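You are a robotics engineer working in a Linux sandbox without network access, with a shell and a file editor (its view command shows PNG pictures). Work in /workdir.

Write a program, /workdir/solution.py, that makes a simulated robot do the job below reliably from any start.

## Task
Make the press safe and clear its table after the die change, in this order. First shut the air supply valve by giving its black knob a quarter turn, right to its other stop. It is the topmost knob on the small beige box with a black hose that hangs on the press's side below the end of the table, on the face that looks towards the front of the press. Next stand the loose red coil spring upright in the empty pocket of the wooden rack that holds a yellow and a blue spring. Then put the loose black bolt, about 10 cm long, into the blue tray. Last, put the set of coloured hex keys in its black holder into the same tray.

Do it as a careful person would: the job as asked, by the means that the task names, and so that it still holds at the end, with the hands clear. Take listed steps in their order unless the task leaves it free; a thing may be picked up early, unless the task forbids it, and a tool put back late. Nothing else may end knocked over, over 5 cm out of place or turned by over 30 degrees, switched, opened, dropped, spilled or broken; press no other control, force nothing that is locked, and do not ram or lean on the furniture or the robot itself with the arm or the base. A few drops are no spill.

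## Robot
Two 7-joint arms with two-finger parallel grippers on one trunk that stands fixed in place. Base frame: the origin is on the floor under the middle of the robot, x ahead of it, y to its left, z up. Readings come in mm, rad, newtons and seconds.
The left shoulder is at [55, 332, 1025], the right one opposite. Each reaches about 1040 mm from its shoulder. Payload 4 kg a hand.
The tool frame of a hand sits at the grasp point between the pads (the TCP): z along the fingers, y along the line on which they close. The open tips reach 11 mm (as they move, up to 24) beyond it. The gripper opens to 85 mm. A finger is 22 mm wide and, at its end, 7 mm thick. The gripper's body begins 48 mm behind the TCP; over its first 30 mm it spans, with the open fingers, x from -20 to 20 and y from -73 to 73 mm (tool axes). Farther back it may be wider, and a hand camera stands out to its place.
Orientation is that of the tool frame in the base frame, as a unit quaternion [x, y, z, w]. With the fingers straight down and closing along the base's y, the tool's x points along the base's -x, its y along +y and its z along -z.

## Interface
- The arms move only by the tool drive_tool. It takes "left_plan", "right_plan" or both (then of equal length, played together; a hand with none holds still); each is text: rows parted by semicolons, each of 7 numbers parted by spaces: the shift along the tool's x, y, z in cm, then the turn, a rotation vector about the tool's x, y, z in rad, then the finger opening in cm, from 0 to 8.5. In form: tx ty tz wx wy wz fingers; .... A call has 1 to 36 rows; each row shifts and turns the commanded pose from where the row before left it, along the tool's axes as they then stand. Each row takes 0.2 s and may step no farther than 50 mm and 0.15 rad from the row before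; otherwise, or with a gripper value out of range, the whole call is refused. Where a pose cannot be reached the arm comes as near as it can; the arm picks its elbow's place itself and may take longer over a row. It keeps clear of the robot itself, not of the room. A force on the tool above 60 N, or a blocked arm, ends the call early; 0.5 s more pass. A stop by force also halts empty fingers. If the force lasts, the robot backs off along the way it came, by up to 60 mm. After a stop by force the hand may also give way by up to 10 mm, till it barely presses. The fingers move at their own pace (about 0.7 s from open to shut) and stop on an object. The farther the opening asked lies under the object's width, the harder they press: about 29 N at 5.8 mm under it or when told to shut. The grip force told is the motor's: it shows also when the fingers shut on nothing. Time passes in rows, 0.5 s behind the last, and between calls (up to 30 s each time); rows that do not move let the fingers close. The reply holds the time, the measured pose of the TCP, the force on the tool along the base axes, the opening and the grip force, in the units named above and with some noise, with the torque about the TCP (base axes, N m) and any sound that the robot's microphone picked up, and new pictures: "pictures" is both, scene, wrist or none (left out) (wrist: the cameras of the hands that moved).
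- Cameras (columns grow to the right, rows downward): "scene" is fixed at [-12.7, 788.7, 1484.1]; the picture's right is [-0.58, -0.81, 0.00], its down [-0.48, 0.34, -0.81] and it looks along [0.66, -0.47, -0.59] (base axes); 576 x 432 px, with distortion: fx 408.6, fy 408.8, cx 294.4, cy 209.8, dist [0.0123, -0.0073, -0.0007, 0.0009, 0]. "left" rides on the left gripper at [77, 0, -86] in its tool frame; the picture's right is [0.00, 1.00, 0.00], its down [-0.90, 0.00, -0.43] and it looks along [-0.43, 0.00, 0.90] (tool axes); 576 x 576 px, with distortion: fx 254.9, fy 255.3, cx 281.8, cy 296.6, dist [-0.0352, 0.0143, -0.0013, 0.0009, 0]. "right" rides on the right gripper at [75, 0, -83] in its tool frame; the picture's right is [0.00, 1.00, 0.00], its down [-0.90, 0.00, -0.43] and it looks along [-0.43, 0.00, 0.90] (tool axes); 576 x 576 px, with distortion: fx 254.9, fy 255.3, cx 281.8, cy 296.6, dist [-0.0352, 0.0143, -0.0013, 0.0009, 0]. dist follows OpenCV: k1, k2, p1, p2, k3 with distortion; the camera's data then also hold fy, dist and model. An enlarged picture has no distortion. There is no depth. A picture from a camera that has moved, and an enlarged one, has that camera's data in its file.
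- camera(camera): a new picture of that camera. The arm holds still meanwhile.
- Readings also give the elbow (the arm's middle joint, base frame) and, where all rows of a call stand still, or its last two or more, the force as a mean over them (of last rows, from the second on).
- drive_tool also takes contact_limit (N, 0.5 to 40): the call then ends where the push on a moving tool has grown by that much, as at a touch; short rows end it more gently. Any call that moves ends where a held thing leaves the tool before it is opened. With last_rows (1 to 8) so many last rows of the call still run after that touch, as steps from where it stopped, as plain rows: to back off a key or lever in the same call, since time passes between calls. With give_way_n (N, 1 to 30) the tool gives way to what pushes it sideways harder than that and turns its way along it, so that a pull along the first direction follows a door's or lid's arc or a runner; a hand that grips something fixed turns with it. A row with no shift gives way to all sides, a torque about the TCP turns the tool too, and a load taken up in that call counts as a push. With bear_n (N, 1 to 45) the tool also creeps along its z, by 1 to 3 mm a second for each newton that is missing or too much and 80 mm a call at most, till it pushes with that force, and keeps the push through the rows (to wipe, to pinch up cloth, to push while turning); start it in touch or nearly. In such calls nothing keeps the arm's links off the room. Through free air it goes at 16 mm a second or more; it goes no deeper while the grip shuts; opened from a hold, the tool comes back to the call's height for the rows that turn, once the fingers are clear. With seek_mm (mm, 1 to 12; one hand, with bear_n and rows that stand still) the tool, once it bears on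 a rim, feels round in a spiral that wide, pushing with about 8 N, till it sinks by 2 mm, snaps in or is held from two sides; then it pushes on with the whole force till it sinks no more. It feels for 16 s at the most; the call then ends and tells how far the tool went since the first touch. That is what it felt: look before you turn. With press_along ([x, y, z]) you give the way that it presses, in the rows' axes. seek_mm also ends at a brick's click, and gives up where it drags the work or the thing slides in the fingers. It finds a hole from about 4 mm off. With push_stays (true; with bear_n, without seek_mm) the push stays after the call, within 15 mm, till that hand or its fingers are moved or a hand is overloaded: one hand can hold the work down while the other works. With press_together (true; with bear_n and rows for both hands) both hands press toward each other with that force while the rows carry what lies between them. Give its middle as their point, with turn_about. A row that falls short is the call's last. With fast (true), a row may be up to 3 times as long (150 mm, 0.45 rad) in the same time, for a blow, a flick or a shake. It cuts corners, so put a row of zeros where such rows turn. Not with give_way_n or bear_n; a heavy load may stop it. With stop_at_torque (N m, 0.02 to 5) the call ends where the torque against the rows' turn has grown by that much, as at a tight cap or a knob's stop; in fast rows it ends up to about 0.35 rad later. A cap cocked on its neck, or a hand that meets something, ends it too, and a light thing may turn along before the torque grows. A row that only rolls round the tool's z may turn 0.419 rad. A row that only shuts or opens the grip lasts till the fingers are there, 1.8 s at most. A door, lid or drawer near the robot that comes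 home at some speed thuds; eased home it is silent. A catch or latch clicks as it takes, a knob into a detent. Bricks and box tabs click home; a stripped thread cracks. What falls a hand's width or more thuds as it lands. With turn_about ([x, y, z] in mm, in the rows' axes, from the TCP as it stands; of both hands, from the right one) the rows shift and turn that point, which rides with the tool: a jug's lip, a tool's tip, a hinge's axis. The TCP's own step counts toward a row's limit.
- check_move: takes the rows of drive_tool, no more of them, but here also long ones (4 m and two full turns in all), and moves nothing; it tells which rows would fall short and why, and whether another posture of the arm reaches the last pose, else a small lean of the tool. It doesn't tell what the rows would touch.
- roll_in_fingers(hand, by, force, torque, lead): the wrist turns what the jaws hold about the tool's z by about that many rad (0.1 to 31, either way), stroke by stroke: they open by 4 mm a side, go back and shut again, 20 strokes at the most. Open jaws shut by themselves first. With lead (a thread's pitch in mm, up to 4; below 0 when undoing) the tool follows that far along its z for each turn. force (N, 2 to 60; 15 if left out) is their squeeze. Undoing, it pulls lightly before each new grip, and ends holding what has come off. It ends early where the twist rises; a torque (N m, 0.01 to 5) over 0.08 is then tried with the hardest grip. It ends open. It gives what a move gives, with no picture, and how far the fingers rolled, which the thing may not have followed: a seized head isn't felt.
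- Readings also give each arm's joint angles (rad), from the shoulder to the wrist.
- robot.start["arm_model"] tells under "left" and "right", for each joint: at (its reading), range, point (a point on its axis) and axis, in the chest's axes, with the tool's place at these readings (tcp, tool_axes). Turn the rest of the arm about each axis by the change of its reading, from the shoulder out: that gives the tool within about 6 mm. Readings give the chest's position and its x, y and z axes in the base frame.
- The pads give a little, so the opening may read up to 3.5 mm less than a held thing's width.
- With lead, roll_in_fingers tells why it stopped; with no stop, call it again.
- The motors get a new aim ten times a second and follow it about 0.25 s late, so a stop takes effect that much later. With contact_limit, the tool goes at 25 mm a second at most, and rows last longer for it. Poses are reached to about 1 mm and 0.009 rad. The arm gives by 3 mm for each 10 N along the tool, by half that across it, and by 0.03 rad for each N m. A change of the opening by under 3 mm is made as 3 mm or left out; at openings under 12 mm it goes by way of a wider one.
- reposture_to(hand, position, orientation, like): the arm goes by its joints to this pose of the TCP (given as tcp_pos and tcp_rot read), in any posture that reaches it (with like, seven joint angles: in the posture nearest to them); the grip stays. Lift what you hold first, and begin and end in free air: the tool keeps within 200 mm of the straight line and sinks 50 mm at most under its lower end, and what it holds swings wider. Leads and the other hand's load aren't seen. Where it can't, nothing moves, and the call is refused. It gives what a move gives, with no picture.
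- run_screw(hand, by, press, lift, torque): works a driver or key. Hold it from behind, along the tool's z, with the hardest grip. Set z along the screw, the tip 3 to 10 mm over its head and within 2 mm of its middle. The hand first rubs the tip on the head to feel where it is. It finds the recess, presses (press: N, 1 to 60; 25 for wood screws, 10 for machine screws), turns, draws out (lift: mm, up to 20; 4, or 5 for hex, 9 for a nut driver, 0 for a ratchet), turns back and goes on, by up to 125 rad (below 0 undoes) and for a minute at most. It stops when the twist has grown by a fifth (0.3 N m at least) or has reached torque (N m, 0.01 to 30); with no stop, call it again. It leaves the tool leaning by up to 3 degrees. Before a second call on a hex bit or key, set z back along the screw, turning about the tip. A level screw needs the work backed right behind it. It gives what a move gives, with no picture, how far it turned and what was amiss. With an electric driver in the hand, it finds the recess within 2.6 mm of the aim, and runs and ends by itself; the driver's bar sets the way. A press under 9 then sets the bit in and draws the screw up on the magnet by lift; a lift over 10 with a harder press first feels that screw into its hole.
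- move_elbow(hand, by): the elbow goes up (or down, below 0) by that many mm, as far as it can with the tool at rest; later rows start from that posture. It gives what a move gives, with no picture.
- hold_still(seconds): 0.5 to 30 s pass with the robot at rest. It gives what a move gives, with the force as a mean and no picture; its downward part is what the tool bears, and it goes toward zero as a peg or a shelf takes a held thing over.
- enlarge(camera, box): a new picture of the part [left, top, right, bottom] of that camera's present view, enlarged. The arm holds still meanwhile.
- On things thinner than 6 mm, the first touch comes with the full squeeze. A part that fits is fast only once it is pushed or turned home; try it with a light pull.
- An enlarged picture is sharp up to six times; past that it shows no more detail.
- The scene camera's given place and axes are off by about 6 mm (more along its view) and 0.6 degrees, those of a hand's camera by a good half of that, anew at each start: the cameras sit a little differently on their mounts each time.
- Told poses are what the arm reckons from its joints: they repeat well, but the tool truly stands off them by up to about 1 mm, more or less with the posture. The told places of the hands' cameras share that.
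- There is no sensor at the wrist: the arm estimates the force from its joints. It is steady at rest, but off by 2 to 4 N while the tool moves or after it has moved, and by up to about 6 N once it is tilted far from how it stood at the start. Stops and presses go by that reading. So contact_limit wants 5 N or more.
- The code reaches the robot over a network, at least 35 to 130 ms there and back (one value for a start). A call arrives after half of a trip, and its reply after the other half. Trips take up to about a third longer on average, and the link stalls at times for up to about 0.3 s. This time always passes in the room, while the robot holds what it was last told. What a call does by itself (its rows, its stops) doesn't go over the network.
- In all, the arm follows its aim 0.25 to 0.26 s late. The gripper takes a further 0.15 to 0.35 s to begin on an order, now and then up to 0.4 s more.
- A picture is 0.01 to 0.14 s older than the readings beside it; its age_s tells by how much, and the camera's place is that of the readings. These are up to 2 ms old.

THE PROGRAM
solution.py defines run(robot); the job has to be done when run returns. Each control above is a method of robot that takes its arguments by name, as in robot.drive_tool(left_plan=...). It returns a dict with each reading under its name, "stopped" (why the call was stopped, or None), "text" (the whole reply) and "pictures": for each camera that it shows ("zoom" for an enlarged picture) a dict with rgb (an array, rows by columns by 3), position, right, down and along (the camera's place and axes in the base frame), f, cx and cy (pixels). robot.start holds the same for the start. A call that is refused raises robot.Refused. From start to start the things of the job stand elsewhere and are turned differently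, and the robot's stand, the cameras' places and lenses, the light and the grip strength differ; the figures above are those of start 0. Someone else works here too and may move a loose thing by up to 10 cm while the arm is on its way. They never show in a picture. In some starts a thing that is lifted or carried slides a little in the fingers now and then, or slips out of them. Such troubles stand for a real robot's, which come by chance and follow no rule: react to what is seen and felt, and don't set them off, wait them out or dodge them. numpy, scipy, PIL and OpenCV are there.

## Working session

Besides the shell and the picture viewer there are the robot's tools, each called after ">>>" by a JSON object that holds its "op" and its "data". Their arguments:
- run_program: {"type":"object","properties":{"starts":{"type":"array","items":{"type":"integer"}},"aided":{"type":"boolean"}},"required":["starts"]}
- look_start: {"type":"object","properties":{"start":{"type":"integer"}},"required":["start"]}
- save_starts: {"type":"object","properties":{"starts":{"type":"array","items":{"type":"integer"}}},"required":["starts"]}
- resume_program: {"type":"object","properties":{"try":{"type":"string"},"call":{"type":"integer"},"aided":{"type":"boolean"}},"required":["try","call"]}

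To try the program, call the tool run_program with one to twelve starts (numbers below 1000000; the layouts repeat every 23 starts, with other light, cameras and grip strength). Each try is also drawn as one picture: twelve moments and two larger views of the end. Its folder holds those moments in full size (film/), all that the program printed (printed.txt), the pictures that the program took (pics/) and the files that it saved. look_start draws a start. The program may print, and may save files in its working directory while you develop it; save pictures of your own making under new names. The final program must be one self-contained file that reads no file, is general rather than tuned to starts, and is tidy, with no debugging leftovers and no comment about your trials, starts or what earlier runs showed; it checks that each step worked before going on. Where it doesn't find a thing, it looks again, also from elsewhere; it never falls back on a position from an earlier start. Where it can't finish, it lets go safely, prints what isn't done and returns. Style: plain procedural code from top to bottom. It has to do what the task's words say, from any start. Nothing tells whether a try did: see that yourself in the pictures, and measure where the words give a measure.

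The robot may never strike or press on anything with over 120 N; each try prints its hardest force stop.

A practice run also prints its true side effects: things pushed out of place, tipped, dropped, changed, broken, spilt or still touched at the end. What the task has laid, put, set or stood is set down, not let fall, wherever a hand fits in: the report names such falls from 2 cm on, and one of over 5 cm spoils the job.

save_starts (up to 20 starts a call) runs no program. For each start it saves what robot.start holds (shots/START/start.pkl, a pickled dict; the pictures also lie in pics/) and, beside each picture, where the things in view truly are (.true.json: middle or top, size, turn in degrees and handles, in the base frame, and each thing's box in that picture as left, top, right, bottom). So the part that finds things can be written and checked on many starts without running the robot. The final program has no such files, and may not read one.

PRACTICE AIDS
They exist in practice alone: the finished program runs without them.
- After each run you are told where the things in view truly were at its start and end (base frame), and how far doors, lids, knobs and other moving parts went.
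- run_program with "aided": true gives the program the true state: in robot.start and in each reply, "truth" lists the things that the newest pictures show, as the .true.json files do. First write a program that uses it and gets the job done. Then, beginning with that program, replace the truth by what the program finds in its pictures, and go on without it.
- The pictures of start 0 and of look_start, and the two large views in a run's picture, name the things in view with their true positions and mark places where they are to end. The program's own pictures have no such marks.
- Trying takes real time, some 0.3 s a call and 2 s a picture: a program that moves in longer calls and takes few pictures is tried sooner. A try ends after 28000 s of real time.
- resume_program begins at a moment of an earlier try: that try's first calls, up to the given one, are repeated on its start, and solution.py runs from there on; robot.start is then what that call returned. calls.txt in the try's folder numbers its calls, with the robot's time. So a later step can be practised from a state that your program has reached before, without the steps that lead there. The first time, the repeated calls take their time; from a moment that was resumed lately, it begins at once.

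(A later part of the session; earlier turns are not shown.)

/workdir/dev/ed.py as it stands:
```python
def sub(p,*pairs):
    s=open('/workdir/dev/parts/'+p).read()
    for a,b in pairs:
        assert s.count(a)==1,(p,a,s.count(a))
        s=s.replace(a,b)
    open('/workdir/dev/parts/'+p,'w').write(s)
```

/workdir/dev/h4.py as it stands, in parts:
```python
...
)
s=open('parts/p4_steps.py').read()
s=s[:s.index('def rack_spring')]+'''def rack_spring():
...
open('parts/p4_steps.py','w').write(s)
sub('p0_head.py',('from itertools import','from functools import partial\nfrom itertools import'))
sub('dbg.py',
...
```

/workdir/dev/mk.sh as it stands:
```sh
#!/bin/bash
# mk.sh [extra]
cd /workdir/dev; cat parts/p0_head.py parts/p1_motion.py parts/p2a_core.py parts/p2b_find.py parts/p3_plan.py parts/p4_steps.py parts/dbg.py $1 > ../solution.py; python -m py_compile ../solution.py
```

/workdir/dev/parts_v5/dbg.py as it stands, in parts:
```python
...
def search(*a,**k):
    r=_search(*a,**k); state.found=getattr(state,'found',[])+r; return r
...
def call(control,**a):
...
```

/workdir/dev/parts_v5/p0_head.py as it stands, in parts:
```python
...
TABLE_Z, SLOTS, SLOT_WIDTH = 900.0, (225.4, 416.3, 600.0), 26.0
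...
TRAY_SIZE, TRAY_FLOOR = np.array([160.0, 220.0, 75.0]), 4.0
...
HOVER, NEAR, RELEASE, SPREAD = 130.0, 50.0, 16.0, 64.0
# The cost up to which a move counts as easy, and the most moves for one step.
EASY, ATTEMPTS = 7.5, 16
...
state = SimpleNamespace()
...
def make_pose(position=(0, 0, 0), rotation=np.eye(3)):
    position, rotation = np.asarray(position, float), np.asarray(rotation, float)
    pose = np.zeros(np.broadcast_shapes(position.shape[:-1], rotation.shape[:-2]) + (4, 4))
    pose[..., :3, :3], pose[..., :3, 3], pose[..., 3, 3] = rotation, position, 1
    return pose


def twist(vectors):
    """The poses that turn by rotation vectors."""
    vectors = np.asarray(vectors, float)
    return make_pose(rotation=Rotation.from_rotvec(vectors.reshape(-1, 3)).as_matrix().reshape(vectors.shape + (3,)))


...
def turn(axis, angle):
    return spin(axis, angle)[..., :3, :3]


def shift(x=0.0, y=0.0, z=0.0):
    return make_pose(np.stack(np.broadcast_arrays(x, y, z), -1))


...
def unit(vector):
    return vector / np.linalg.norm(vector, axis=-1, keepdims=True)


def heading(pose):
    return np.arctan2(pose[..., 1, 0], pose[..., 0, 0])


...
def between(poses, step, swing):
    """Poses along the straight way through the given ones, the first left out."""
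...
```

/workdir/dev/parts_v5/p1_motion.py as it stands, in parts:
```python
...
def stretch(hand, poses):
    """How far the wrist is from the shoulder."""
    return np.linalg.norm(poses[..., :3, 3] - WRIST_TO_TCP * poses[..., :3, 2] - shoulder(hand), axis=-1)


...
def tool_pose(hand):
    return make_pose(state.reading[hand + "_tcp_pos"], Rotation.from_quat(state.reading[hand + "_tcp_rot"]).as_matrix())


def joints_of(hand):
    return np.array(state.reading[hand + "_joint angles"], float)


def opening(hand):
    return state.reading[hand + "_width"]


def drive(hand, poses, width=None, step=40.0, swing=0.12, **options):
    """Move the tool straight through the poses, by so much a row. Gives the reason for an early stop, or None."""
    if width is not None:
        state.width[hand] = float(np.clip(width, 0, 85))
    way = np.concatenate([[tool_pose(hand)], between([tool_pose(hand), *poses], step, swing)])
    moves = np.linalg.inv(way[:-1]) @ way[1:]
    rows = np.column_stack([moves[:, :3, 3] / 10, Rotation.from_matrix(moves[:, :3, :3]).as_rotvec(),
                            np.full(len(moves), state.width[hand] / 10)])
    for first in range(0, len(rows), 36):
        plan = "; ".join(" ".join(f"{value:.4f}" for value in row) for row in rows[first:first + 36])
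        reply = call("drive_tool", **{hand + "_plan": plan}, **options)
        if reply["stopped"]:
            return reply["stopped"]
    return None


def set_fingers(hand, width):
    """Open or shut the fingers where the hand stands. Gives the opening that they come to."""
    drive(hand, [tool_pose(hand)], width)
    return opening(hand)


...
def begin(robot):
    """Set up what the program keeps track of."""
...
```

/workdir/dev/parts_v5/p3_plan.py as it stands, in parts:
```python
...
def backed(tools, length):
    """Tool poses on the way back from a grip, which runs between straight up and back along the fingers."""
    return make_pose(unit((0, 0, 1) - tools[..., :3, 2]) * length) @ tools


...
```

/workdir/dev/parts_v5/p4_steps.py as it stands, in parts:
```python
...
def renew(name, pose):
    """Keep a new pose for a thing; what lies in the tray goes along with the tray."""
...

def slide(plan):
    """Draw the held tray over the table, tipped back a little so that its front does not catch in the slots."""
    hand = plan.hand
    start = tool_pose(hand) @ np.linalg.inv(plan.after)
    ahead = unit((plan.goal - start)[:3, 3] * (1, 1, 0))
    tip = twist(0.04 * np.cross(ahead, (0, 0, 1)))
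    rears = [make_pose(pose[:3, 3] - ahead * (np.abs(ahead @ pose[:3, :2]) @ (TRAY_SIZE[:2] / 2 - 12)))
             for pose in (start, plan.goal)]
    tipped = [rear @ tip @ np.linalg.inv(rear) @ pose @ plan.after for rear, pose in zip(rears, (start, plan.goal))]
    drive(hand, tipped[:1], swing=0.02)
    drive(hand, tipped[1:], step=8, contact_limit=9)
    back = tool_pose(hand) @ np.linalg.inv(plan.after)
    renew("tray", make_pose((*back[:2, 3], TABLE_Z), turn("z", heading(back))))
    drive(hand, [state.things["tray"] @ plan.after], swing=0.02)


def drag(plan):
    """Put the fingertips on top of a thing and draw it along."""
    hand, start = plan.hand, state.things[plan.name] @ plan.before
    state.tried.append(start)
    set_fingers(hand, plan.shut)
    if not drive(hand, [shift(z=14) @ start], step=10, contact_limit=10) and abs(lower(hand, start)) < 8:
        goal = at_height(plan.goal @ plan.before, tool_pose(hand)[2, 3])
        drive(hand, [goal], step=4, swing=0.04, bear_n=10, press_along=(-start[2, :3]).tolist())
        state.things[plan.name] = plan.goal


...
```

```bash
cd /workdir/dev; python - <<'E'
from ed import sub
s=open('parts/p4_steps.py').read()
a=s.index('def slide(plan):'); b=s.index('def drag(plan):')
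new='''def slide(plan):
    """Draw the held tray over the table bit by bit, tipped back so that its front does not catch in the slots.
    Where it meets something, it goes back a bit and stays there."""
    hand = plan.hand
    start = reached = tool_pose(hand) @ np.linalg.inv(plan.after)
    ahead = unit((plan.goal - start)[:3, 3] * (1, 1, 0))
    tip = twist(TRAY_TIP * np.cross(ahead, (0, 0, 1)))
    for pose in [start, *between([start, plan.goal], 25, 0.1)]:
        rear = make_pose(pose[:3, 3] - ahead * (np.abs(ahead @ pose[:3, :2]) @ (TRAY_SIZE[:2] / 2 - 12)))
        if drive(hand, [rear @ tip @ np.linalg.inv(rear) @ pose @ plan.after], step=8, swing=0.03, contact_limit=12):
            break
        reached = pose
    renew("tray", make_pose((*reached[:2, 3], TABLE_Z), turn("z", heading(reached))))
    drive(hand, [state.things["tray"] @ plan.after], step=8, swing=0.02)


'''
open('parts/p4_steps.py','w').write(s[:a]+new+s[b:])
sub('p0_head.py',('''# The cost up to which a move counts as easy''','''# How far (rad) the tray is tipped back while it is slid.
TRAY_TIP = 0.08
# The cost up to which a move counts as easy'''))
E
for r in 027_start105:123 031_start243:182 031_start491:143 035_start1034:135 034_start1023:194 035_start1028:187; do d=${r%:*}; c=${r#*:}; echo $d; grep -n -B12 "^  \[$c\]" ../runs/$d/debug.txt | grep -E "PLAN|\[$((c-2))\]|locate" | cut -c1-150; sed -n "$((c-2)),$((c))p" ../runs/$d/calls.txt; done
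```

```text
027_start105
124-     locate bolt [0.41, 0.43] ([949.0, -16.0, 954.0], 19, 'up 1.0') err 2.2 6.8 0.0 yaw 9.9 moved 0 1.6s
125-PLAN move-tray/l/c4/t60 from [1020.35  -11.92  900.  ] to [856.   -52.87 900.  ]
129-     locate tray [0.55] ([1021.0, -10.0, 938.0], 75, 'up 1.0') err 0.4 -1.9 0.0 yaw 0.6 moved 4 0.3s
132-     locate tray [0.62] ([1025.0, -12.0, 938.0], 74, 'up 1.0') err -0.0 -6.6 0.0 yaw 0.5 moved 5 0.4s
134-  [121] 298.1 drive l [1001.    76.1  975.3] w3.1 g18.1 F[0.9, -0.5, -0.6]  
121 298.1 s drive_tool
122 299.5 s drive_tool
123 303.6 s drive_tool
031_start243
196-     locate bolt [0.41, 0.41] ([962.0, -13.0, 954.0], -7, 'up 1.0') err 5.9 -5.4 -0.0 yaw -17.0 BAD moved 3 2.4s
197-PLAN move-tray/l/c4/t60 from [1021.56  -12.36  900.  ] to [802.75 -13.79 900.  ]
201-     locate tray [0.58] ([1018.0, -8.0, 938.0], 75, 'up 1.0') err 1.6 1.6 0.0 yaw 1.0 moved 8 0.5s
204-     locate tray [0.6] ([1020.0, -9.0, 938.0], 75, 'up 1.0') err 1.0 -0.6 0.0 yaw 0.6 moved 3 0.5s
206-  [180] 498.0 drive l [994.5  78.7 975.8] w2.9 g20.3 F[0.3, 0.3, -0.1]  
180 498.0 s drive_tool
181 499.2 s drive_tool
182 504.5 s drive_tool
031_start491
147-     locate bolt [0.45, 0.45] ([955.0, 64.0, 954.0], 91, 'up 1.0') err 6.9 0.4 -0.0 yaw 17.9 BAD moved 2 3.4s
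148-PLAN move-tray/r/c4/t60 from [1016.44   48.42  900.  ] to [803.45  46.85 900.  ]
152-     locate tray [0.54] ([1019.0, 48.0, 938.0], 104, 'up 1.0') err -1.4 -3.6 0.0 yaw 1.5 moved 4 0.6s
155-     locate tray [0.52] ([1018.0, 48.0, 938.0], 104, 'up 1.0') err -1.8 -2.2 0.0 yaw 0.9 moved 2 0.6s
157-  [141] 359.4 drive r [989.9 -38.8 975.5] w2.7 g20.9 F[3.8, -0.7, -0.7]  
141 359.4 s drive_tool
142 360.5 s drive_tool
143 364.6 s drive_tool
035_start1034
146-     locate bolt [0.66] ([868.0, 13.0, 954.0], 106, 'up 1.0') err -0.1 -2.1 -0.0 yaw 1.3 moved 2 0.3s
147-PLAN move-tray/r/c3/t45 from [901.57 -45.02 900.  ] to [807.75 -44.69 900.  ]
151-     locate tray [0.51] ([903.0, -46.0, 938.0], -170, 'up 1.0') err -0.3 -3.4 0.0 yaw -0.8 moved 4 0.4s
154-     locate tray [0.38, 0.38] ([902.0, -46.0, 938.0], -170, 'up 1.0') err -1.2 -3.2 0.0 yaw -0.7 moved 1 1.3s
156-  [133] 320.9 drive r [ 912.6 -153.7  978.3] w2.8 g20.9 F[1.2, 1.4, 4.8]  
133 320.9 s drive_tool
134 322.1 s drive_tool
135 325.2 s drive_tool
034_start1023
218-     locate bolt [0.71] ([774.0, -81.0, 954.0], -8, 'up 1.0') err -0.6 -3.2 -0.0 yaw -1.7 moved 3 0.3s
219-PLAN move-tray/l/c3/t50 from [802.38 -26.24 900.  ] to [940.55 -20.61 900.  ]
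223-     locate tray [0.62] ([800.0, -25.0, 938.0], 175, 'up 1.0') err -0.2 -1.1 0.0 yaw 0.1 moved 4 0.4s
226-     locate tray [0.49, 0.49] ([800.0, -25.0, 938.0], 175, 'up 1.0') err -0.2 -1.2 0.0 yaw 0.1 moved 0 1.5s
228-  [192] 377.3 drive l [793.2  84.7 977.2] w2.7 g22.9 F[-0.4, 0.1, 1.1]  
192 377.3 s drive_tool
193 378.5 s drive_tool
194 381.6 s drive_tool
035_start1028
206-     locate bolt [0.63] ([748.0, -80.0, 954.0], 39, 'up 1.0') err -1.0 1.3 -0.0 yaw -16.4 BAD moved 8 0.3s
207-PLAN move-tray/r/c4/t50 from [801.6  -61.89 900.  ] to [1004.42  -54.84  900.  ]
211-     locate tray [0.59] ([805.0, -58.0, 938.0], 134, 'up 1.0') err 1.8 -0.5 0.0 yaw 1.0 moved 7 0.3s
214-     locate tray [0.62] ([805.0, -57.0, 937.0], 133, 'up 1.0') err 1.4 0.4 -0.0 yaw 0.3 moved 2 0.3s
216-  [185] 431.7 drive r [709.  -39.2 977.4] w3.2 g30.5 F[-1.0, 3.1, 2.0]  
185 431.7 s drive_tool
186 432.9 s drive_tool
187 438.8 s drive_tool
```

```bash
cd /workdir/dev; cat > exp1.py <<'E'

CASES=[('left',(1001,76),(1025,-12,74),(856,-52.9,90)),('left',(994.5,78.7),(1020,-9,75),(802.7,-13.8,75)),
       ('right',(989.9,-38.8),(1018,48,104),(803.4,46.8,90)),('right',(912.6,-153.7),(902,-46,-170),(807.7,-44.7,-170)),
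       ('left',(793.2,84.7),(800,-25,175),(940.5,-20.6,175)),('right',(709,-39.2),(805,-57,133),(1004.4,-54.8,133)),
       ('right',(988.5,-39.5),(1016,48,103),(805.35,48.74,103))]
def run(robot):
    global drive
    begin(robot)
    h,_,a,b=min(CASES,key=lambda c:np.linalg.norm(tool_pose(c[0])[:2,3]-c[1])); state.width[h]=0
    T0,T1=[make_pose((x,y,900),turn('z',np.radians(t))) for x,y,t in (a,b)]
    state.things['tray']=T0
    plan=SimpleNamespace(hand=h,after=np.linalg.inv(T0)@tool_pose(h),goal=T1)
    keep=drive
    def drive(hand,poses,*a,**k):
        s=keep(hand,poses,*a,**k); p=tool_pose(h); rr=call('camera',camera='scene')
        t=[t for t in rr['truth'] if t['name']=='parts tray'][0]
        print((p-poses[-1])[:3,3].round(0),state.reading[h+'_wrist_force'],t['centre'],t['yaw'],t.get('tilt'),s and s[:20])
        return s
    slide(plan)
    drive=keep
    set_fingers(h,20); drive(h,[backed(tool_pose(h),90)])
E
./mk.sh exp1.py
```

```text
(no output)
```

>>> {"op": "resume_program", "data": {"try": "034_start1020", "call": 144, "aided": true}}

```text
start 1020: the program ran to its end; ended at 337 s after 24 calls; force stops 0; side effects: nut tray was pushed out of place; picture: runs/041_start1020/film.png
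truly, at the start (base frame, mm): air supply valve middle [626.0, -36.0, 533.0], turned to 45.0 degrees (shut -45.0, open 45.0); die spring middle [790.0, -248.0, 945.0], turned -91.0 degrees; free spring pocket top [765.0, -360.0, 911.0], turned 90.0 degrees; short slot bolt middle [734.0, -12.0, 950.0], turned 54.0 degrees; parts tray middle [1015.0, 49.0, 937.0], turned 103.0 degrees; hex key set middle [965.0, -285.0, 914.0], turned -104.0 degrees
truly, at the end (base frame, mm): air supply valve middle [626.0, -36.0, 533.0], turned to -45.0 degrees (shut -45.0, open 45.0); short slot bolt middle [743.0, 57.0, 954.0], turned 74.0 degrees; parts tray middle [807.0, 48.0, 937.0], turned 102.0 degrees; hex key set middle [752.0, -218.0, 914.0], turned -179.0 degrees; spring rack middle [823.0, -360.0, 922.0], turned -180.0 degrees; die spring middle [881.0, -360.0, 957.0], turned 90.0 degrees; small step block middle [1056.0, -140.0, 917.0], turned -155.0 degrees
truly, parts that move: air supply valve turns from -45 (shut) to 45 (open) degrees: 45 at the start, -45 to 45 on the way, -45 at the end
[ 0. -1. -9.] [0.9, -1.4, -1.8] [1023.0, 46.0, 937.0] 102.0 0 None
[ 0.  1. -9.] [1.4, -1.9, -2.5] [999.0, 48.0, 938.0] 102.0 0 None
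[-1. -1. -8.] [2.0, 0.5, -4.1] [974.0, 46.0, 938.0] 103.0 0 None
[-1.  1. 17.] [0.7, -0.8, -6.7] [956.0, 44.0, 961.0] 102.0 7 None
[ 1. -1.  9.] [0.7, 0.7, -5.6] [933.0, 43.0, 949.0] 102.0 6 None
[-0. -1.  0.] [1.4, -0.8, -4.6] [906.0, 46.0, 943.0] 102.0 3 None
[ 0.  0. -0.] [1.4, -0.1, -4.9] [883.0, 47.0, 943.0] 102.0 3 None
[-0.  0. -0.] [0.3, 0.0, -4.6] [859.0, 47.0, 943.0] 102.0 3 None
[ 0.  0. -0.] [0.7, -0.2, -3.8] [836.0, 47.0, 943.0] 102.0 3 None
[-0.  0. -0.] [0.6, 0.6, -5.2] [813.0, 47.0, 943.0] 102.0 3 None
[0. 0. 3.] [2.3, 1.1, 0.8] [807.0, 49.0, 941.0] 102.0 2 None
```

>>> {"op": "resume_program", "data": {"try": "031_start243", "call": 180, "aided": true}}

```text
start 243: the program ran to its end; ended at 519 s after 24 calls; force stops 0; side effects: nut tray was pushed out of place; picture: runs/042_start243/film.png
truly, at the start (base frame, mm): air supply valve middle [626.0, -87.0, 533.0], turned to 45.0 degrees (shut -45.0, open 45.0); die spring middle [773.0, -325.0, 945.0], turned 114.0 degrees; free spring pocket top [765.0, -410.0, 911.0], turned 90.0 degrees; short slot bolt middle [739.0, -105.0, 950.0], turned 110.0 degrees; parts tray middle [1019.0, -10.0, 937.0], turned 74.0 degrees; hex key set middle [985.0, -260.0, 914.0], turned -165.0 degrees
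truly, at the end (base frame, mm): air supply valve middle [626.0, -87.0, 533.0], turned to -45.0 degrees (shut -45.0, open 45.0); die spring middle [764.0, -412.0, 957.0], turned 107.0 degrees; free spring pocket top [765.0, -410.0, 911.0], turned 90.0 degrees; short slot bolt middle [742.0, -26.0, 954.0], turned 101.0 degrees; parts tray middle [803.0, -16.0, 937.0], turned 75.0 degrees; hex key set middle [739.0, -270.0, 914.0], turned -180.0 degrees; small step block middle [1056.0, -190.0, 917.0], turned -155.0 degrees
truly, parts that move: air supply valve turns from -45 (shut) to 45 (open) degrees: 45 at the start, -45 to 45 on the way, -45 at the end
[ 1.  0. -9.] [2.2, -0.5, -3.4] [1026.0, -10.0, 937.0] 75.0 0 None
[-1.  0. -9.] [3.0, 2.2, -5.2] [1001.0, -10.0, 938.0] 75.0 0 None
[ 0.  0. -6.] [2.3, 1.6, -5.2] [978.0, -11.0, 939.0] 75.0 1 None
[ 0.  0. 20.] [3.0, 0.7, -4.7] [956.0, -7.0, 954.0] 75.0 10 None
[ 0. -0.  2.] [2.8, 0.3, -4.2] [931.0, -11.0, 944.0] 75.0 3 None
[-0.  0. -0.] [0.1, -1.2, -4.3] [906.0, -11.0, 943.0] 75.0 3 None
[1. 0. 0.] [1.7, 2.2, -3.6] [883.0, -12.0, 943.0] 75.0 3 None
[-0. -0.  0.] [2.2, 0.8, -5.3] [857.0, -13.0, 943.0] 75.0 3 None
[-0.  0.  0.] [2.1, 0.4, -4.9] [833.0, -13.0, 942.0] 75.0 3 None
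[ 0. -1.  1.] [2.4, 1.5, -4.5] [810.0, -14.0, 943.0] 75.0 3 None
[-0. -1.  2.] [0.8, -0.3, 0.8] [803.0, -16.0, 937.0] 75.0 0 None
```

>>> {"op": "resume_program", "data": {"try": "035_start1034", "call": 133, "aided": true}}

```text
start 1034: the program ran to its end; ended at 333 s after 14 calls; force stops 0; side effects: nut tray was pushed out of place; picture: runs/043_start1034/film.png
truly, at the start (base frame, mm): air supply valve middle [576.0, -137.0, 533.0], turned to 45.0 degrees (shut -45.0, open 45.0); die spring middle [855.0, -364.0, 945.0], turned 161.0 degrees; free spring pocket top [714.0, -460.0, 911.0], turned 90.0 degrees; short slot bolt middle [723.0, -102.0, 950.0], turned 170.0 degrees; parts tray middle [903.0, -43.0, 937.0], turned 11.0 degrees; hex key set middle [943.0, -428.0, 914.0], turned 49.0 degrees
truly, at the end (base frame, mm): air supply valve middle [576.0, -137.0, 533.0], turned to -45.0 degrees (shut -45.0, open 45.0); die spring middle [715.0, -459.0, 957.0], turned 168.0 degrees; free spring pocket top [714.0, -460.0, 911.0], turned 90.0 degrees; short slot bolt middle [776.0, 13.0, 954.0], turned -166.0 degrees; parts tray middle [810.0, -42.0, 937.0], turned 10.0 degrees; hex key set middle [794.0, -299.0, 914.0], turned 17.0 degrees; small step block middle [1006.0, -240.0, 917.0], turned -155.0 degrees; die spring middle [772.0, -460.0, 957.0], turned 90.0 degrees; spring rack middle [772.0, -460.0, 922.0], turned 180.0 degrees; rear heel block middle [1095.0, -400.0, 909.0], turned 180.0 degrees
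truly, parts that move: air supply valve turns from -45 (shut) to 45 (open) degrees: 45 at the start, -45 to 45 on the way, -45 at the end
[ 1. -1. -1.] [-1.7, 0.8, -0.8] [909.0, -45.0, 939.0] 10.0 1 None
[-0.  0.  1.] [0.8, 0.0, -1.7] [888.0, -44.0, 940.0] 9.0 1 None
[ 0. -0.  0.] [2.7, -0.6, 0.3] [864.0, -44.0, 939.0] 9.0 1 None
[-1. -1. -1.] [2.8, 0.1, -0.7] [839.0, -43.0, 939.0] 10.0 1 None
[1. 0. 1.] [1.6, 1.4, 0.6] [817.0, -43.0, 940.0] 9.0 1 None
[-1.  0.  1.] [2.1, 0.7, 3.7] [810.0, -42.0, 938.0] 10.0 0 None
```

```bash
cd /workdir/dev; cat > exp2.py <<'E'

def run(robot):
    begin(robot); h='right'; state.width[h]=0
    p0=tool_pose(h)
    def rows(p):
        m=np.linalg.inv(tool_pose(h))@p
        return " ".join(f"{v:.4f}" for v in [*m[:3,3]/10,*Rotation.from_matrix(m[:3,:3]).as_rotvec(),3])
    for d in ((0,0,10),(-25,0,10),(-50,0,10),(-25,0,25)):
        print(d,robot.check_move(right_plan=rows(shift(*d)@p0))['text'][:300])
    set_fingers(h,30)
    print(tool_pose(h)[:3,3],joints_of(h),stretch(h,tool_pose(h)))
    drive(h,[shift(-25,0,10)@p0],step=8); print((tool_pose(h)-p0)[:3,3],joints_of(h),state.reading[h+'_wrist_force'])
    drive(h,[shift(0,0,10)@p0],step=8); print((tool_pose(h)-p0)[:3,3],joints_of(h),state.reading[h+'_wrist_force'])
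    drive(h,[p0],step=8); print((tool_pose(h)-p0)[:3,3],joints_of(h),state.reading[h+'_wrist_force'])
    set_fingers(h,0)
    print('held')
    drive(h,[shift(-25,0,10)@p0],step=8); print((tool_pose(h)-p0)[:3,3],joints_of(h),state.reading[h+'_wrist_force'])
    call('hold_still',seconds=3); print((tool_pose(h)-p0)[:3,3],joints_of(h),state.reading[h+'_wrist_force'])
    set_fingers(h,30);  print((tool_pose(h)-p0)[:3,3],joints_of(h),state.reading[h+'_wrist_force'])
E
./mk.sh exp2.py
```

```text
(no output)
```

>>> {"op": "resume_program", "data": {"try": "034_start1020", "call": 144, "aided": true}}

```text
start 1020: the program ran to its end; ended at 330 s after 12 calls; force stops 0; side effects: none; picture: runs/044_start1020/film.png
truly, at the start (base frame, mm): air supply valve middle [626.0, -36.0, 533.0], turned to 45.0 degrees (shut -45.0, open 45.0); die spring middle [790.0, -248.0, 945.0], turned -91.0 degrees; free spring pocket top [765.0, -360.0, 911.0], turned 90.0 degrees; short slot bolt middle [734.0, -12.0, 950.0], turned 54.0 degrees; parts tray middle [1015.0, 49.0, 937.0], turned 103.0 degrees; hex key set middle [965.0, -285.0, 914.0], turned -104.0 degrees
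truly, at the end (base frame, mm): air supply valve middle [626.0, -36.0, 533.0], turned to -45.0 degrees (shut -45.0, open 45.0); short slot bolt middle [932.0, 54.0, 954.0], turned 74.0 degrees; parts tray middle [993.0, 46.0, 937.0], turned 103.0 degrees; hex key set middle [752.0, -218.0, 914.0], turned -179.0 degrees; small step block middle [1056.0, -140.0, 917.0], turned -155.0 degrees; rear heel block middle [1145.0, -300.0, 909.0], turned -180.0 degrees; spring rack middle [823.0, -360.0, 922.0], turned -180.0 degrees; rear die strap middle [1210.0, -300.0, 928.0], turned -180.0 degrees; clamp nut middle [1226.0, -300.0, 946.0], turned -180.0 degrees
truly, parts that move: air supply valve turns from -45 (shut) to 45 (open) degrees: 45 at the start, -45 to 45 on the way, -45 at the end
(0, 0, 10) every row is in reach
(-25, 0, 10) every row is in reach
(-50, 0, 10) every row is in reach
(-25, 0, 25) every row is in reach
[988.5 -39.4 975.7] [ 0.34  1.22  0.07  0.48  0.12  0.41 -0.21] 714.6243235109736
[-24.5  -0.4  10.2] [ 0.37  1.11  0.1   0.69  0.12  0.31 -0.25] [1.1, -1.4, 0.5]
[ 0.   1.1 10.4] [ 0.35  1.21  0.07  0.46  0.11  0.44 -0.21] [1.5, 0.0, 0.0]
[-0.7 -1.1 -1. ] [ 0.34  1.21  0.07  0.49  0.11  0.4  -0.21] [1.6, -0.7, 0.5]
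held
[-24.2  -0.2   3.7] [ 0.38  1.12  0.11  0.68  0.12  0.32 -0.25] [1.5, -0.4, -4.7]
[-24.   -0.5   3. ] [ 0.37  1.12  0.1   0.69  0.12  0.31 -0.25] [1.6, -0.3, -4.3]
[-24.3  -0.3  10.4] [ 0.37  1.11  0.1   0.69  0.12  0.31 -0.25] [0.7, -0.4, 0.6]
```

```bash
cd /workdir/dev; cat > s3.py <<'E'
import sys,glob,re,numpy as np
out=[]
for d in sorted(sum([glob.glob(f'/workdir/runs/{p}_start*/debug.txt') for p in sys.argv[1:]],[])):
    L=open(d).read().split('\n')
    for i,l in enumerate(L):
        if l.startswith('PLAN move-') and 'tray' not in l:
            blk=[]
            for m in L[i+1:]:
                if m.startswith('PLAN') or 'picture stock' in m: break
                blk.append(m)
            k=[j for j,m in enumerate(blk) if 'back 50' in m]
            if not k: continue
            dr=[m for m in blk[k[0]:] if ' drive ' in m]
            if len(dr)<5 or any('stopped' in m for m in dr[:4]): continue
            P=np.array([list(map(float,re.search(r'drive \w \[(.*?)\]',m)[1].split())) for m in dr[:5]])
            F=np.array([eval(re.search(r'F(\[.*?\])',m)[1]) for m in dr[:5]])
            out.append((abs(P[3,2]-P[2,2]),d.split('/')[-2],l[5:].split(' from')[0],P[1],P[2,2],P[3,2],F[1,2],F[2,2]))
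out.sort(key=lambda o:-o[0]); print(len(out))
for o in out[:14]: print(*o)
E
python s3.py 027 031 033 034 035
```

```text
236
27.199999999999932 031_start484 move-keys/l/c9/t65 [ 938.4 -143.8  925.6] 928.6 955.8 -0.6 -5.3
18.90000000000009 027_start108 move-keys/r/c7/t60 [1032.2 -416.9  925.7] 1025.2 1006.3 1.7 1.4
11.099999999999909 031_start499 move-keys/r/c8/t65 [1031.8 -412.6  924.3] 1018.8 1007.7 0.3 -0.5
9.5 035_start1028 move-keys/r/c7/t60 [1031.1 -414.6  927.1] 1020.5 1011.0 0.5 -0.7
7.7000000000000455 033_start1005 move-keys/r/c7/t65 [1030.2 -411.5  924.2] 1020.6 1012.9 2.7 -3.0
5.2999999999999545 033_start1012 move-keys/l/c8/t40 [944.7 490.1 929.6] 951.4 946.1 2.6 -3.6
5.0 031_start497 move-keys/r/c4/t50 [ 947.7 -315.2  927.8] 949.2 944.2 -2.5 -5.6
4.900000000000091 033_start1002 move-keys/r/c4/t50 [ 976.3 -262.   928.7] 944.8 949.7 2.6 -0.4
3.7999999999999545 035_start1031 move-keys/l/c5/t35 [906.9 423.1 928.6] 1025.6 1021.8 1.6 -1.6
3.7000000000000455 027_start37 move-keys/r/c4/t50 [ 950.3 -317.   927.8] 948.6 944.9 1.1 -2.2
3.7000000000000455 034_start1020 move-keys/r/c6/t50 [ 890.7 -192.3  929.1] 944.4 948.1 4.0 -2.2
3.699999999999818 031_start243 move-bolt/r/c6/t55 [ 727.7 -108.6  987. ] 1081.6 1077.9 0.9 -4.1
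3.699999999999818 033_start1006 move-spring/r/c2/t40 [ 882.  -276.8  978.1] 1107.9 1111.6 3.2 -0.3
3.5000000000001137 034_start1015 move-keys/r/c6/t35 [ 890.4 -223.1  930.2] 1021.9 1025.4 2.3 -2.9
```

```bash
cd /workdir/dev; python - <<'E'
s=open('parts/p4_steps.py').read()
a=s.index('def slide(plan):'); b=s.index('def drag(plan):')
new='''def slide(plan):
    """Draw the held tray over the table, tipped back so that its front does not catch in the slots.
    Where it meets something all the same, it is taken back a bit and set down there."""
    hand, end = plan.hand, plan.goal
    start = tool_pose(hand) @ np.linalg.inv(plan.after)
    ahead = unit((end - start)[:3, 3] * (1, 1, 0))
    tip = twist(TRAY_TIP * np.cross(ahead, (0, 0, 1)))
    rears = [make_pose(pose[:3, 3] - ahead * (np.abs(ahead @ pose[:3, :2]) @ (TRAY_SIZE[:2] / 2 - 12)))
             for pose in (start, end)]
    tipped = [rear @ tip @ np.linalg.inv(rear) @ pose @ plan.after for rear, pose in zip(rears, (start, end))]
    if drive(hand, tipped, step=8, swing=0.02, contact_limit=10):
        way = np.concatenate([[start], between([start, end], 5, 0.05)])
        gone = np.argmin(np.linalg.norm((way @ plan.after - tool_pose(hand))[:, :2, 3], axis=1))
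        end = way[max(gone - 6, 0)]
    renew("tray", make_pose((*end[:2, 3], TABLE_Z), turn("z", heading(end))))
    drive(hand, [state.things["tray"] @ plan.after], step=8, swing=0.02)


'''
open('parts/p4_steps.py','w').write(s[:a]+new+s[b:])
E
./mk.sh exp1.py
```

```text
(no output)
```

>>> {"op": "resume_program", "data": {"try": "034_start1020", "call": 144, "aided": true}}

```text
start 1020: the program ran to its end; ended at 331 s after 6 calls; force stops 0; side effects: nut tray was pushed out of place; picture: runs/045_start1020/film.png
truly, at the start (base frame, mm): air supply valve middle [626.0, -36.0, 533.0], turned to 45.0 degrees (shut -45.0, open 45.0); die spring middle [790.0, -248.0, 945.0], turned -91.0 degrees; free spring pocket top [765.0, -360.0, 911.0], turned 90.0 degrees; short slot bolt middle [734.0, -12.0, 950.0], turned 54.0 degrees; parts tray middle [1015.0, 49.0, 937.0], turned 103.0 degrees; hex key set middle [965.0, -285.0, 914.0], turned -104.0 degrees
truly, at the end (base frame, mm): air supply valve middle [626.0, -36.0, 533.0], turned to -45.0 degrees (shut -45.0, open 45.0); short slot bolt middle [745.0, 56.0, 954.0], turned 73.0 degrees; parts tray middle [806.0, 48.0, 937.0], turned 102.0 degrees; hex key set middle [752.0, -218.0, 914.0], turned -179.0 degrees; die spring middle [823.0, -360.0, 957.0], turned 90.0 degrees; spring rack middle [823.0, -360.0, 922.0], turned -180.0 degrees; die spring middle [881.0, -360.0, 957.0], turned 90.0 degrees; small step block middle [1056.0, -140.0, 917.0], turned -155.0 degrees
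truly, parts that move: air supply valve turns from -45 (shut) to 45 (open) degrees: 45 at the start, -45 to 45 on the way, -45 at the end
[ 2.  0. -0.] [1.5, -0.9, -4.7] [814.0, 46.0, 942.0] 102.0 3 None
[1. 0. 4.] [3.9, 0.3, 2.4] [808.0, 49.0, 942.0] 103.0 2 None
```

>>> {"op": "resume_program", "data": {"try": "031_start243", "call": 180, "aided": true}}

```text
start 243: the program ran to its end; ended at 510 s after 6 calls; force stops 0; side effects: nut tray was pushed out of place; picture: runs/046_start243/film.png
truly, at the start (base frame, mm): air supply valve middle [626.0, -87.0, 533.0], turned to 45.0 degrees (shut -45.0, open 45.0); die spring middle [773.0, -325.0, 945.0], turned 114.0 degrees; free spring pocket top [765.0, -410.0, 911.0], turned 90.0 degrees; short slot bolt middle [739.0, -105.0, 950.0], turned 110.0 degrees; parts tray middle [1019.0, -10.0, 937.0], turned 74.0 degrees; hex key set middle [985.0, -260.0, 914.0], turned -165.0 degrees
truly, at the end (base frame, mm): air supply valve middle [626.0, -87.0, 533.0], turned to -45.0 degrees (shut -45.0, open 45.0); die spring middle [764.0, -412.0, 957.0], turned 107.0 degrees; free spring pocket top [765.0, -410.0, 911.0], turned 90.0 degrees; short slot bolt middle [870.0, -35.0, 954.0], turned 78.0 degrees; parts tray middle [962.0, -10.0, 937.0], turned 78.0 degrees; hex key set middle [739.0, -270.0, 914.0], turned -180.0 degrees; small step block middle [1056.0, -190.0, 917.0], turned -155.0 degrees
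truly, parts that move: air supply valve turns from -45 (shut) to 45 (open) degrees: 45 at the start, -45 to 45 on the way, -45 at the end
[107.  11.  15.] [5.4, 0.1, -2.9] [939.0, -1.0, 969.0] 83.0 21 stopped in row 21 (l
[ 2.  2. 10.] [6.6, 1.3, 7.6] [958.0, -9.0, 944.0] 79.0 4 None
```

>>> {"op": "resume_program", "data": {"try": "035_start1034", "call": 133, "aided": true}}

```text
start 1034: the program ran to its end; ended at 330 s after 6 calls; force stops 0; side effects: nut tray was pushed out of place; picture: runs/047_start1034/film.png
truly, at the start (base frame, mm): air supply valve middle [576.0, -137.0, 533.0], turned to 45.0 degrees (shut -45.0, open 45.0); die spring middle [855.0, -364.0, 945.0], turned 161.0 degrees; free spring pocket top [714.0, -460.0, 911.0], turned 90.0 degrees; short slot bolt middle [723.0, -102.0, 950.0], turned 170.0 degrees; parts tray middle [903.0, -43.0, 937.0], turned 11.0 degrees; hex key set middle [943.0, -428.0, 914.0], turned 49.0 degrees
truly, at the end (base frame, mm): air supply valve middle [576.0, -137.0, 533.0], turned to -45.0 degrees (shut -45.0, open 45.0); die spring middle [715.0, -459.0, 957.0], turned 168.0 degrees; free spring pocket top [714.0, -460.0, 911.0], turned 90.0 degrees; short slot bolt middle [776.0, 13.0, 954.0], turned -166.0 degrees; parts tray middle [810.0, -42.0, 937.0], turned 10.0 degrees; hex key set middle [794.0, -299.0, 914.0], turned 17.0 degrees; small step block middle [1006.0, -240.0, 917.0], turned -155.0 degrees; die spring middle [772.0, -460.0, 957.0], turned 90.0 degrees; spring rack middle [772.0, -460.0, 922.0], turned 180.0 degrees; rear heel block middle [1095.0, -400.0, 909.0], turned 180.0 degrees
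truly, parts that move: air supply valve turns from -45 (shut) to 45 (open) degrees: 45 at the start, -45 to 45 on the way, -45 at the end
[-0. -0.  0.] [3.2, 0.3, -1.0] [816.0, -44.0, 939.0] 9.0 1 None
[ 0. -0.  1.] [0.6, 0.7, 4.0] [810.0, -42.0, 938.0] 10.0 0 None
```

>>> {"op": "resume_program", "data": {"try": "027_start105", "call": 121, "aided": true}}

```text
start 105: the program ran to its end; ended at 312 s after 6 calls; force stops 0; side effects: nut tray was pushed out of place; picture: runs/048_start105/film.png
truly, at the start (base frame, mm): air supply valve middle [626.0, -87.0, 533.0], turned to 45.0 degrees (shut -45.0, open 45.0); die spring middle [773.0, -325.0, 945.0], turned 114.0 degrees; free spring pocket top [765.0, -410.0, 911.0], turned 90.0 degrees; short slot bolt middle [739.0, -105.0, 950.0], turned 110.0 degrees; parts tray middle [1019.0, -10.0, 937.0], turned 74.0 degrees; hex key set middle [985.0, -260.0, 914.0], turned -165.0 degrees
truly, at the end (base frame, mm): air supply valve middle [626.0, -87.0, 533.0], turned to -45.0 degrees (shut -45.0, open 45.0); die spring middle [764.0, -410.0, 957.0], turned 108.0 degrees; free spring pocket top [765.0, -410.0, 911.0], turned 90.0 degrees; short slot bolt middle [863.0, -93.0, 954.0], turned 90.0 degrees; parts tray middle [948.0, -54.0, 937.0], turned 90.0 degrees; hex key set middle [737.0, -265.0, 914.0], turned -180.0 degrees; small step block middle [1056.0, -190.0, 917.0], turned -155.0 degrees; die spring middle [823.0, -410.0, 957.0], turned 90.0 degrees
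truly, parts that move: air supply valve turns from -45 (shut) to 45 (open) degrees: 45 at the start, -45 to 45 on the way, -45 at the end
[ 4.  1. 11.] [5.4, 2.3, 4.4] [875.0, -49.0, 1005.0] 92.0 62 None
[-1. -1. 15.] [2.2, 4.6, 20.0] [859.0, -54.0, 1008.0] 90.0 73 None
```

>>> {"op": "resume_program", "data": {"try": "031_start491", "call": 141, "aided": true}}

```text
start 491: the program ran to its end; ended at 375 s after 6 calls; force stops 0; side effects: nut tray was pushed out of place; picture: runs/049_start491/film.png
truly, at the start (base frame, mm): air supply valve middle [626.0, -36.0, 533.0], turned to 45.0 degrees (shut -45.0, open 45.0); die spring middle [790.0, -248.0, 945.0], turned -91.0 degrees; free spring pocket top [765.0, -360.0, 911.0], turned 90.0 degrees; short slot bolt middle [734.0, -12.0, 950.0], turned 54.0 degrees; parts tray middle [1015.0, 49.0, 937.0], turned 103.0 degrees; hex key set middle [965.0, -285.0, 914.0], turned -104.0 degrees
truly, at the end (base frame, mm): air supply valve middle [626.0, -36.0, 533.0], turned to -45.0 degrees (shut -45.0, open 45.0); die spring middle [763.0, -360.0, 957.0], turned -101.0 degrees; short slot bolt middle [877.0, 61.0, 954.0], turned 72.0 degrees; parts tray middle [959.0, 48.0, 937.0], turned 99.0 degrees; hex key set middle [748.0, -215.0, 914.0], turned -180.0 degrees; small step block middle [1056.0, -140.0, 917.0], turned -155.0 degrees; die spring middle [881.0, -360.0, 957.0], turned 90.0 degrees; die spring middle [823.0, -360.0, 957.0], turned 90.0 degrees; spring rack middle [823.0, -360.0, 922.0], turned 180.0 degrees; rear heel block middle [1145.0, -300.0, 909.0], turned -180.0 degrees; rear die strap middle [1210.0, -300.0, 928.0], turned -180.0 degrees; clamp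 nut middle [1226.0, -300.0, 946.0], turned -180.0 degrees
truly, parts that move: air supply valve turns from -45 (shut) to 45 (open) degrees: 45 at the start, -45 to 45 on the way, -45 at the end
[129. -10.   5.] [5.3, 0.7, -5.0] [940.0, 41.0, 958.0] 92.0 14 stopped in row 19 (r
[-1. -1.  4.] [4.8, 0.1, 2.6] [958.0, 48.0, 939.0] 99.0 1 None
```

```bash
cd /workdir/dev; cat > exp2.py <<'E'

CASES=[('left',(1001,76),(1025,-12,74),(856,-52.9,90)),('left',(994.5,78.7),(1020,-9,75),(802.7,-13.8,75)),
       ('right',(989.9,-38.8),(1018,48,104),(803.4,46.8,90)),('right',(912.6,-153.7),(902,-46,-170),(807.7,-44.7,-170)),
       ('left',(793.2,84.7),(800,-25,175),(940.5,-20.6,175)),('right',(709,-39.2),(805,-57,133),(1004.4,-54.8,133)),
       ('right',(988.5,-39.5),(1016,48,103),(805.35,48.74,103))]
def run(robot):
    begin(robot)
    h,_,a,b=min(CASES,key=lambda c:np.linalg.norm(tool_pose(c[0])[:2,3]-c[1])); state.width[h]=0
    T0,T1=[make_pose((x,y,900),turn('z',np.radians(t))) for x,y,t in (a,b)]
    after=np.linalg.inv(T0)@tool_pose(h)
    for pose in [T0,*between([T0,T1],15,1)][:10]:
        s=drive(h,[pose@after],step=8,contact_limit=12); p=tool_pose(h); rr=call('camera',camera=h)
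        t=[t for t in rr['truth'] if t['name']=='parts tray'][0]
        print((p-pose@after)[:3,3].round(0),np.degrees(Rotation.from_matrix(p[:3,:3]@(pose@after)[:3,:3].T).as_rotvec()).round(1),state.reading[h+'_wrist_force'],state.reading[h+'_ft_torque'],opening(h),t['centre'],t['yaw'],t.get('tilt'),s and s[:20])
E
./mk.sh exp2.py
```

```text
(no output)
```

>>> {"op": "resume_program", "data": {"try": "027_start105", "call": 121, "aided": true}}

```text
start 105: the program ran to its end; ended at 312 s after 20 calls; force stops 0; side effects: nut tray was pushed out of place; nut tray is still touched; picture: runs/050_start105/film.png
truly, at the start (base frame, mm): air supply valve middle [626.0, -87.0, 533.0], turned to 45.0 degrees (shut -45.0, open 45.0); die spring middle [773.0, -325.0, 945.0], turned 114.0 degrees; free spring pocket top [765.0, -410.0, 911.0], turned 90.0 degrees; short slot bolt middle [739.0, -105.0, 950.0], turned 110.0 degrees; parts tray middle [1019.0, -10.0, 937.0], turned 74.0 degrees; hex key set middle [985.0, -260.0, 914.0], turned -165.0 degrees
truly, at the end (base frame, mm): air supply valve middle [626.0, -87.0, 533.0], turned to -45.0 degrees (shut -45.0, open 45.0); die spring middle [764.0, -410.0, 957.0], turned 108.0 degrees; free spring pocket top [765.0, -410.0, 911.0], turned 90.0 degrees; short slot bolt middle [833.0, -62.0, 954.0], turned 112.0 degrees; parts tray middle [893.0, -42.0, 937.0], turned 87.0 degrees; hex key set middle [737.0, -265.0, 914.0], turned -180.0 degrees; small step block middle [1056.0, -190.0, 917.0], turned -155.0 degrees
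truly, parts that move: air supply valve turns from -45 (shut) to 45 (open) degrees: 45 at the start, -45 to 45 on the way, -45 at the end
[-0.  0.  0.] [ 0.  0. -0.] [0.9, -0.8, -1.0] [-0.18, -0.38, 0.24] 3.1 [1019.0, -10.0, 937.0] 74.0 0 None
[ 0. -0.  0.] [-0.   0.1  0.4] [2.2, 0.0, -0.8] [-0.16, -0.17, 0.12] 2.8 [1007.0, -14.0, 937.0] 77.0 0 None
[0. 1. 0.] [ 0.   0.2 -0.1] [2.2, 0.8, -0.3] [-0.12, -0.19, 0.41] 2.8 [992.0, -17.0, 937.0] 78.0 0 None
[-0. -0.  0.] [-0.2 -0.3  0.2] [3.1, 2.4, 0.6] [-0.36, 0.38, -0.02] 2.8 [978.0, -21.0, 937.0] 79.0 0 None
[-0. -1. -0.] [ 0.1 -0.1  0. ] [0.3, 0.1, 1.5] [-0.15, 0.18, 0.26] 3.1 [964.0, -25.0, 937.0] 80.0 0 None
[-0.  1.  0.] [-0.   0.  -0.4] [0.7, 0.4, 0.6] [-0.21, 0.04, 0.18] 2.8 [949.0, -27.0, 937.0] 81.0 0 None
[0. 0. 0.] [-0.1  0.1  0.2] [1.7, 0.4, -0.2] [-0.07, 0.25, 0.23] 2.8 [936.0, -31.0, 937.0] 83.0 0 None
[-0. -0. -0.] [0.1 0.  0. ] [0.6, 2.1, 1.4] [-0.15, 0.44, -0.11] 2.8 [921.0, -35.0, 937.0] 84.0 0 None
[0. 0. 0.] [-0.1  0.   0.1] [4.0, 0.0, 0.4] [-0.18, 0.5, 0.15] 2.8 [907.0, -38.0, 937.0] 86.0 0 None
[-0.  0. -0.] [0.2 0.1 0.1] [1.3, 0.0, -0.9] [-0.11, 0.28, 0.28] 3.1 [893.0, -42.0, 937.0] 87.0 0 None
```

>>> {"op": "resume_program", "data": {"try": "031_start491", "call": 141, "aided": true}}

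```text
start 491: the program ran to its end; ended at 374 s after 20 calls; force stops 0; side effects: nut tray was pushed out of place; nut tray is still touched; picture: runs/051_start491/film.png
truly, at the start (base frame, mm): air supply valve middle [626.0, -36.0, 533.0], turned to 45.0 degrees (shut -45.0, open 45.0); die spring middle [790.0, -248.0, 945.0], turned -91.0 degrees; free spring pocket top [765.0, -360.0, 911.0], turned 90.0 degrees; short slot bolt middle [734.0, -12.0, 950.0], turned 54.0 degrees; parts tray middle [1015.0, 49.0, 937.0], turned 103.0 degrees; hex key set middle [965.0, -285.0, 914.0], turned -104.0 degrees
truly, at the end (base frame, mm): air supply valve middle [626.0, -36.0, 533.0], turned to -45.0 degrees (shut -45.0, open 45.0); die spring middle [763.0, -360.0, 957.0], turned -101.0 degrees; short slot bolt middle [837.0, 73.0, 949.0], turned 80.0 degrees; parts tray middle [913.0, 45.0, 983.0], turned 91.0 degrees; hex key set middle [748.0, -215.0, 914.0], turned -180.0 degrees; small step block middle [1056.0, -140.0, 917.0], turned -155.0 degrees; die spring middle [881.0, -360.0, 957.0], turned 90.0 degrees; die spring middle [823.0, -360.0, 957.0], turned 90.0 degrees; spring rack middle [823.0, -360.0, 922.0], turned 180.0 degrees; rear heel block middle [1145.0, -300.0, 909.0], turned -180.0 degrees; rear die strap middle [1210.0, -300.0, 928.0], turned -180.0 degrees
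truly, parts that move: air supply valve turns from -45 (shut) to 45 (open) degrees: 45 at the start, -45 to 45 on the way, -45 at the end
[ 0. -0.  0.] [ 0. -0.  0.] [3.8, -0.3, -0.7] [-0.01, 0.32, 0.28] 2.7 [1015.0, 48.0, 937.0] 103.0 0 None
[ 0.  0. -0.] [ 0.1 -0.   0.1] [4.3, -1.7, -1.9] [0.37, -0.35, 0.39] 2.7 [1001.0, 48.0, 937.0] 102.0 0 None
[-1.  1. -0.] [-0.1 -0.1  0.2] [4.5, -0.2, -0.3] [0.01, 0.35, 0.11] 2.7 [986.0, 50.0, 938.0] 102.0 0 None
[ 0. -1.  0.] [ 0.   0.2 -0.2] [5.1, -0.4, -1.4] [0.16, 0.05, -0.09] 2.7 [973.0, 48.0, 938.0] 100.0 0 None
[ 1. -1.  1.] [-0.  -0.3  0.1] [5.9, -0.7, -1.4] [0.07, -0.08, -0.12] 2.7 [959.0, 47.0, 938.0] 99.0 0 None
[ 4. -5.  3.] [-0.3 -0.9 -1.6] [11.5, -3.9, 0.4] [-0.02, -0.2, -0.7] 3.9 [953.0, 40.0, 940.0] 95.0 1 None
[ 2. -2.  4.] [-0.2 -0.8 -0.4] [15.9, -4.5, 0.2] [-0.03, -0.65, -0.84] 8.1 [945.0, 41.0, 942.0] 90.0 3 None
[ 2. -1. 12.] [ 0.9 -0.3 -0. ] [19.1, -3.6, 8.9] [0.11, -0.41, -0.9] 6.9 [936.0, 43.0, 959.0] 90.0 14 None
[ 4.  4. 13.] [ 0.9 -1.3 -0.3] [7.3, 2.3, -0.6] [0.03, -0.01, -0.53] 5.1 [927.0, 50.0, 972.0] 91.0 26 stopped in row 3 (ri
[ 4. -1. 11.] [ 0.8 -1.4 -0.1] [12.5, 2.8, 7.5] [0.17, -0.39, -0.71] 5.1 [913.0, 45.0, 983.0] 91.0 36 None
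```

```bash
cd /workdir/dev; python - <<'E'
from ed import sub
sub('p1_motion.py',('''def drive(hand, poses, width=None, step=40.0, swing=0.12, **options):
    """Move the tool straight through the poses, by so much a row. Gives the reason for an early stop, or None."""
    if width is not None:
        state.width[hand] = float(np.clip(width, 0, 85))
    way = np.concatenate([[tool_pose(hand)], between([tool_pose(hand), *poses], step, swing)])
''','''def drive(hand, poses, width=None, step=40.0, swing=0.12, origin=None, **options):
    """Move the tool straight through the poses, by so much a row. Gives the reason for an early stop, or None.
    The origin is the pose last asked for, where a load may have kept the tool from getting there."""
    if width is not None:
        state.width[hand] = float(np.clip(width, 0, 85))
    origin = tool_pose(hand) if origin is None else origin
    way = np.concatenate([[origin], between([origin, *poses], step, swing)])
'''))
s=open('parts/p4_steps.py').read()
a=s.index('def slide(plan):'); b=s.index('def drag(plan):')
new='''def slide(plan):
    """Draw the held tray over the table bit by bit, tipped back so that its front does not catch in the slots.
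    Where it catches all the same, which holds the hand back and prises the fingers apart, it stays a bit short."""
    hand, asked, width = plan.hand, tool_pose(plan.hand), opening(plan.hand)
    start = reached = asked @ np.linalg.inv(plan.after)
    ahead = unit((plan.goal - start)[:3, 3] * (1, 1, 0))
    tip = twist(TRAY_TIP * np.cross(ahead, (0, 0, 1)))
    for pose in [start, *between([start, plan.goal], 20, 0.1)]:
        rear = make_pose(pose[:3, 3] - ahead * (np.abs(ahead @ pose[:3, :2]) @ (TRAY_SIZE[:2] / 2 - 12)))
        origin, asked = asked, rear @ tip @ np.linalg.inv(rear) @ pose @ plan.after
        if drive(hand, [asked], step=7, swing=0.03, origin=origin, contact_limit=12):
            asked = tool_pose(hand)
            break
        if np.hypot(*(asked - tool_pose(hand))[:2, 3]) > 4 or opening(hand) > width + 1.5:
            break
        reached = pose
    renew("tray", make_pose((*reached[:2, 3], TABLE_Z), turn("z", heading(reached))))
    drive(hand, [state.things["tray"] @ plan.after], step=8, swing=0.03, origin=asked)


'''
open('parts/p4_steps.py','w').write(s[:a]+new+s[b:])
s=open('exp1.py').read().replace("t['centre'],t['yaw']","opening(h),t['centre'],t['yaw']").replace("round(0)","round(1)"); open('exp1.py','w').write(s)
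E
./mk.sh exp1.py
```

```text
(no output)
```

>>> {"op": "resume_program", "data": {"try": "027_start105", "call": 121, "aided": true}}

```text
start 105: the program ran to its end; ended at 312 s after 14 calls; force stops 0; side effects: nut tray was pushed out of place; picture: runs/052_start105/film.png
truly, at the start (base frame, mm): air supply valve middle [626.0, -87.0, 533.0], turned to 45.0 degrees (shut -45.0, open 45.0); die spring middle [773.0, -325.0, 945.0], turned 114.0 degrees; free spring pocket top [765.0, -410.0, 911.0], turned 90.0 degrees; short slot bolt middle [739.0, -105.0, 950.0], turned 110.0 degrees; parts tray middle [1019.0, -10.0, 937.0], turned 74.0 degrees; hex key set middle [985.0, -260.0, 914.0], turned -165.0 degrees
truly, at the end (base frame, mm): air supply valve middle [626.0, -87.0, 533.0], turned to -45.0 degrees (shut -45.0, open 45.0); die spring middle [764.0, -410.0, 957.0], turned 108.0 degrees; free spring pocket top [765.0, -410.0, 911.0], turned 90.0 degrees; short slot bolt middle [903.0, -38.0, 954.0], turned 106.0 degrees; parts tray middle [965.0, -23.0, 937.0], turned 81.0 degrees; hex key set middle [737.0, -265.0, 914.0], turned -180.0 degrees; small step block middle [1056.0, -190.0, 917.0], turned -155.0 degrees
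truly, parts that move: air supply valve turns from -45 (shut) to 45 (open) degrees: 45 at the start, -45 to 45 on the way, -45 at the end
[-0.4 -0.9 -8.3] [0.8, -1.3, -2.3] 3.7 [1026.0, -10.0, 938.0] 76.0 0 None
[-0.  -0.6 -8.2] [1.7, 0.2, -3.4] 3.7 [1007.0, -14.0, 938.0] 77.0 0 None
[-0.4  0.2 -8.5] [0.4, 1.9, -4.5] 3.1 [988.0, -18.0, 938.0] 79.0 0 None
[-0.2 -0.1  0.3] [1.1, -0.5, -4.0] 4.3 [970.0, -21.0, 942.0] 81.0 3 None
[1.7 1.7 1.2] [3.8, 0.5, -3.5] 4.7 [955.0, -24.0, 944.0] 84.0 4 None
[ 0.  -0.9  3.2] [2.8, -1.0, 0.8] 3.1 [965.0, -25.0, 941.0] 81.0 2 None
```

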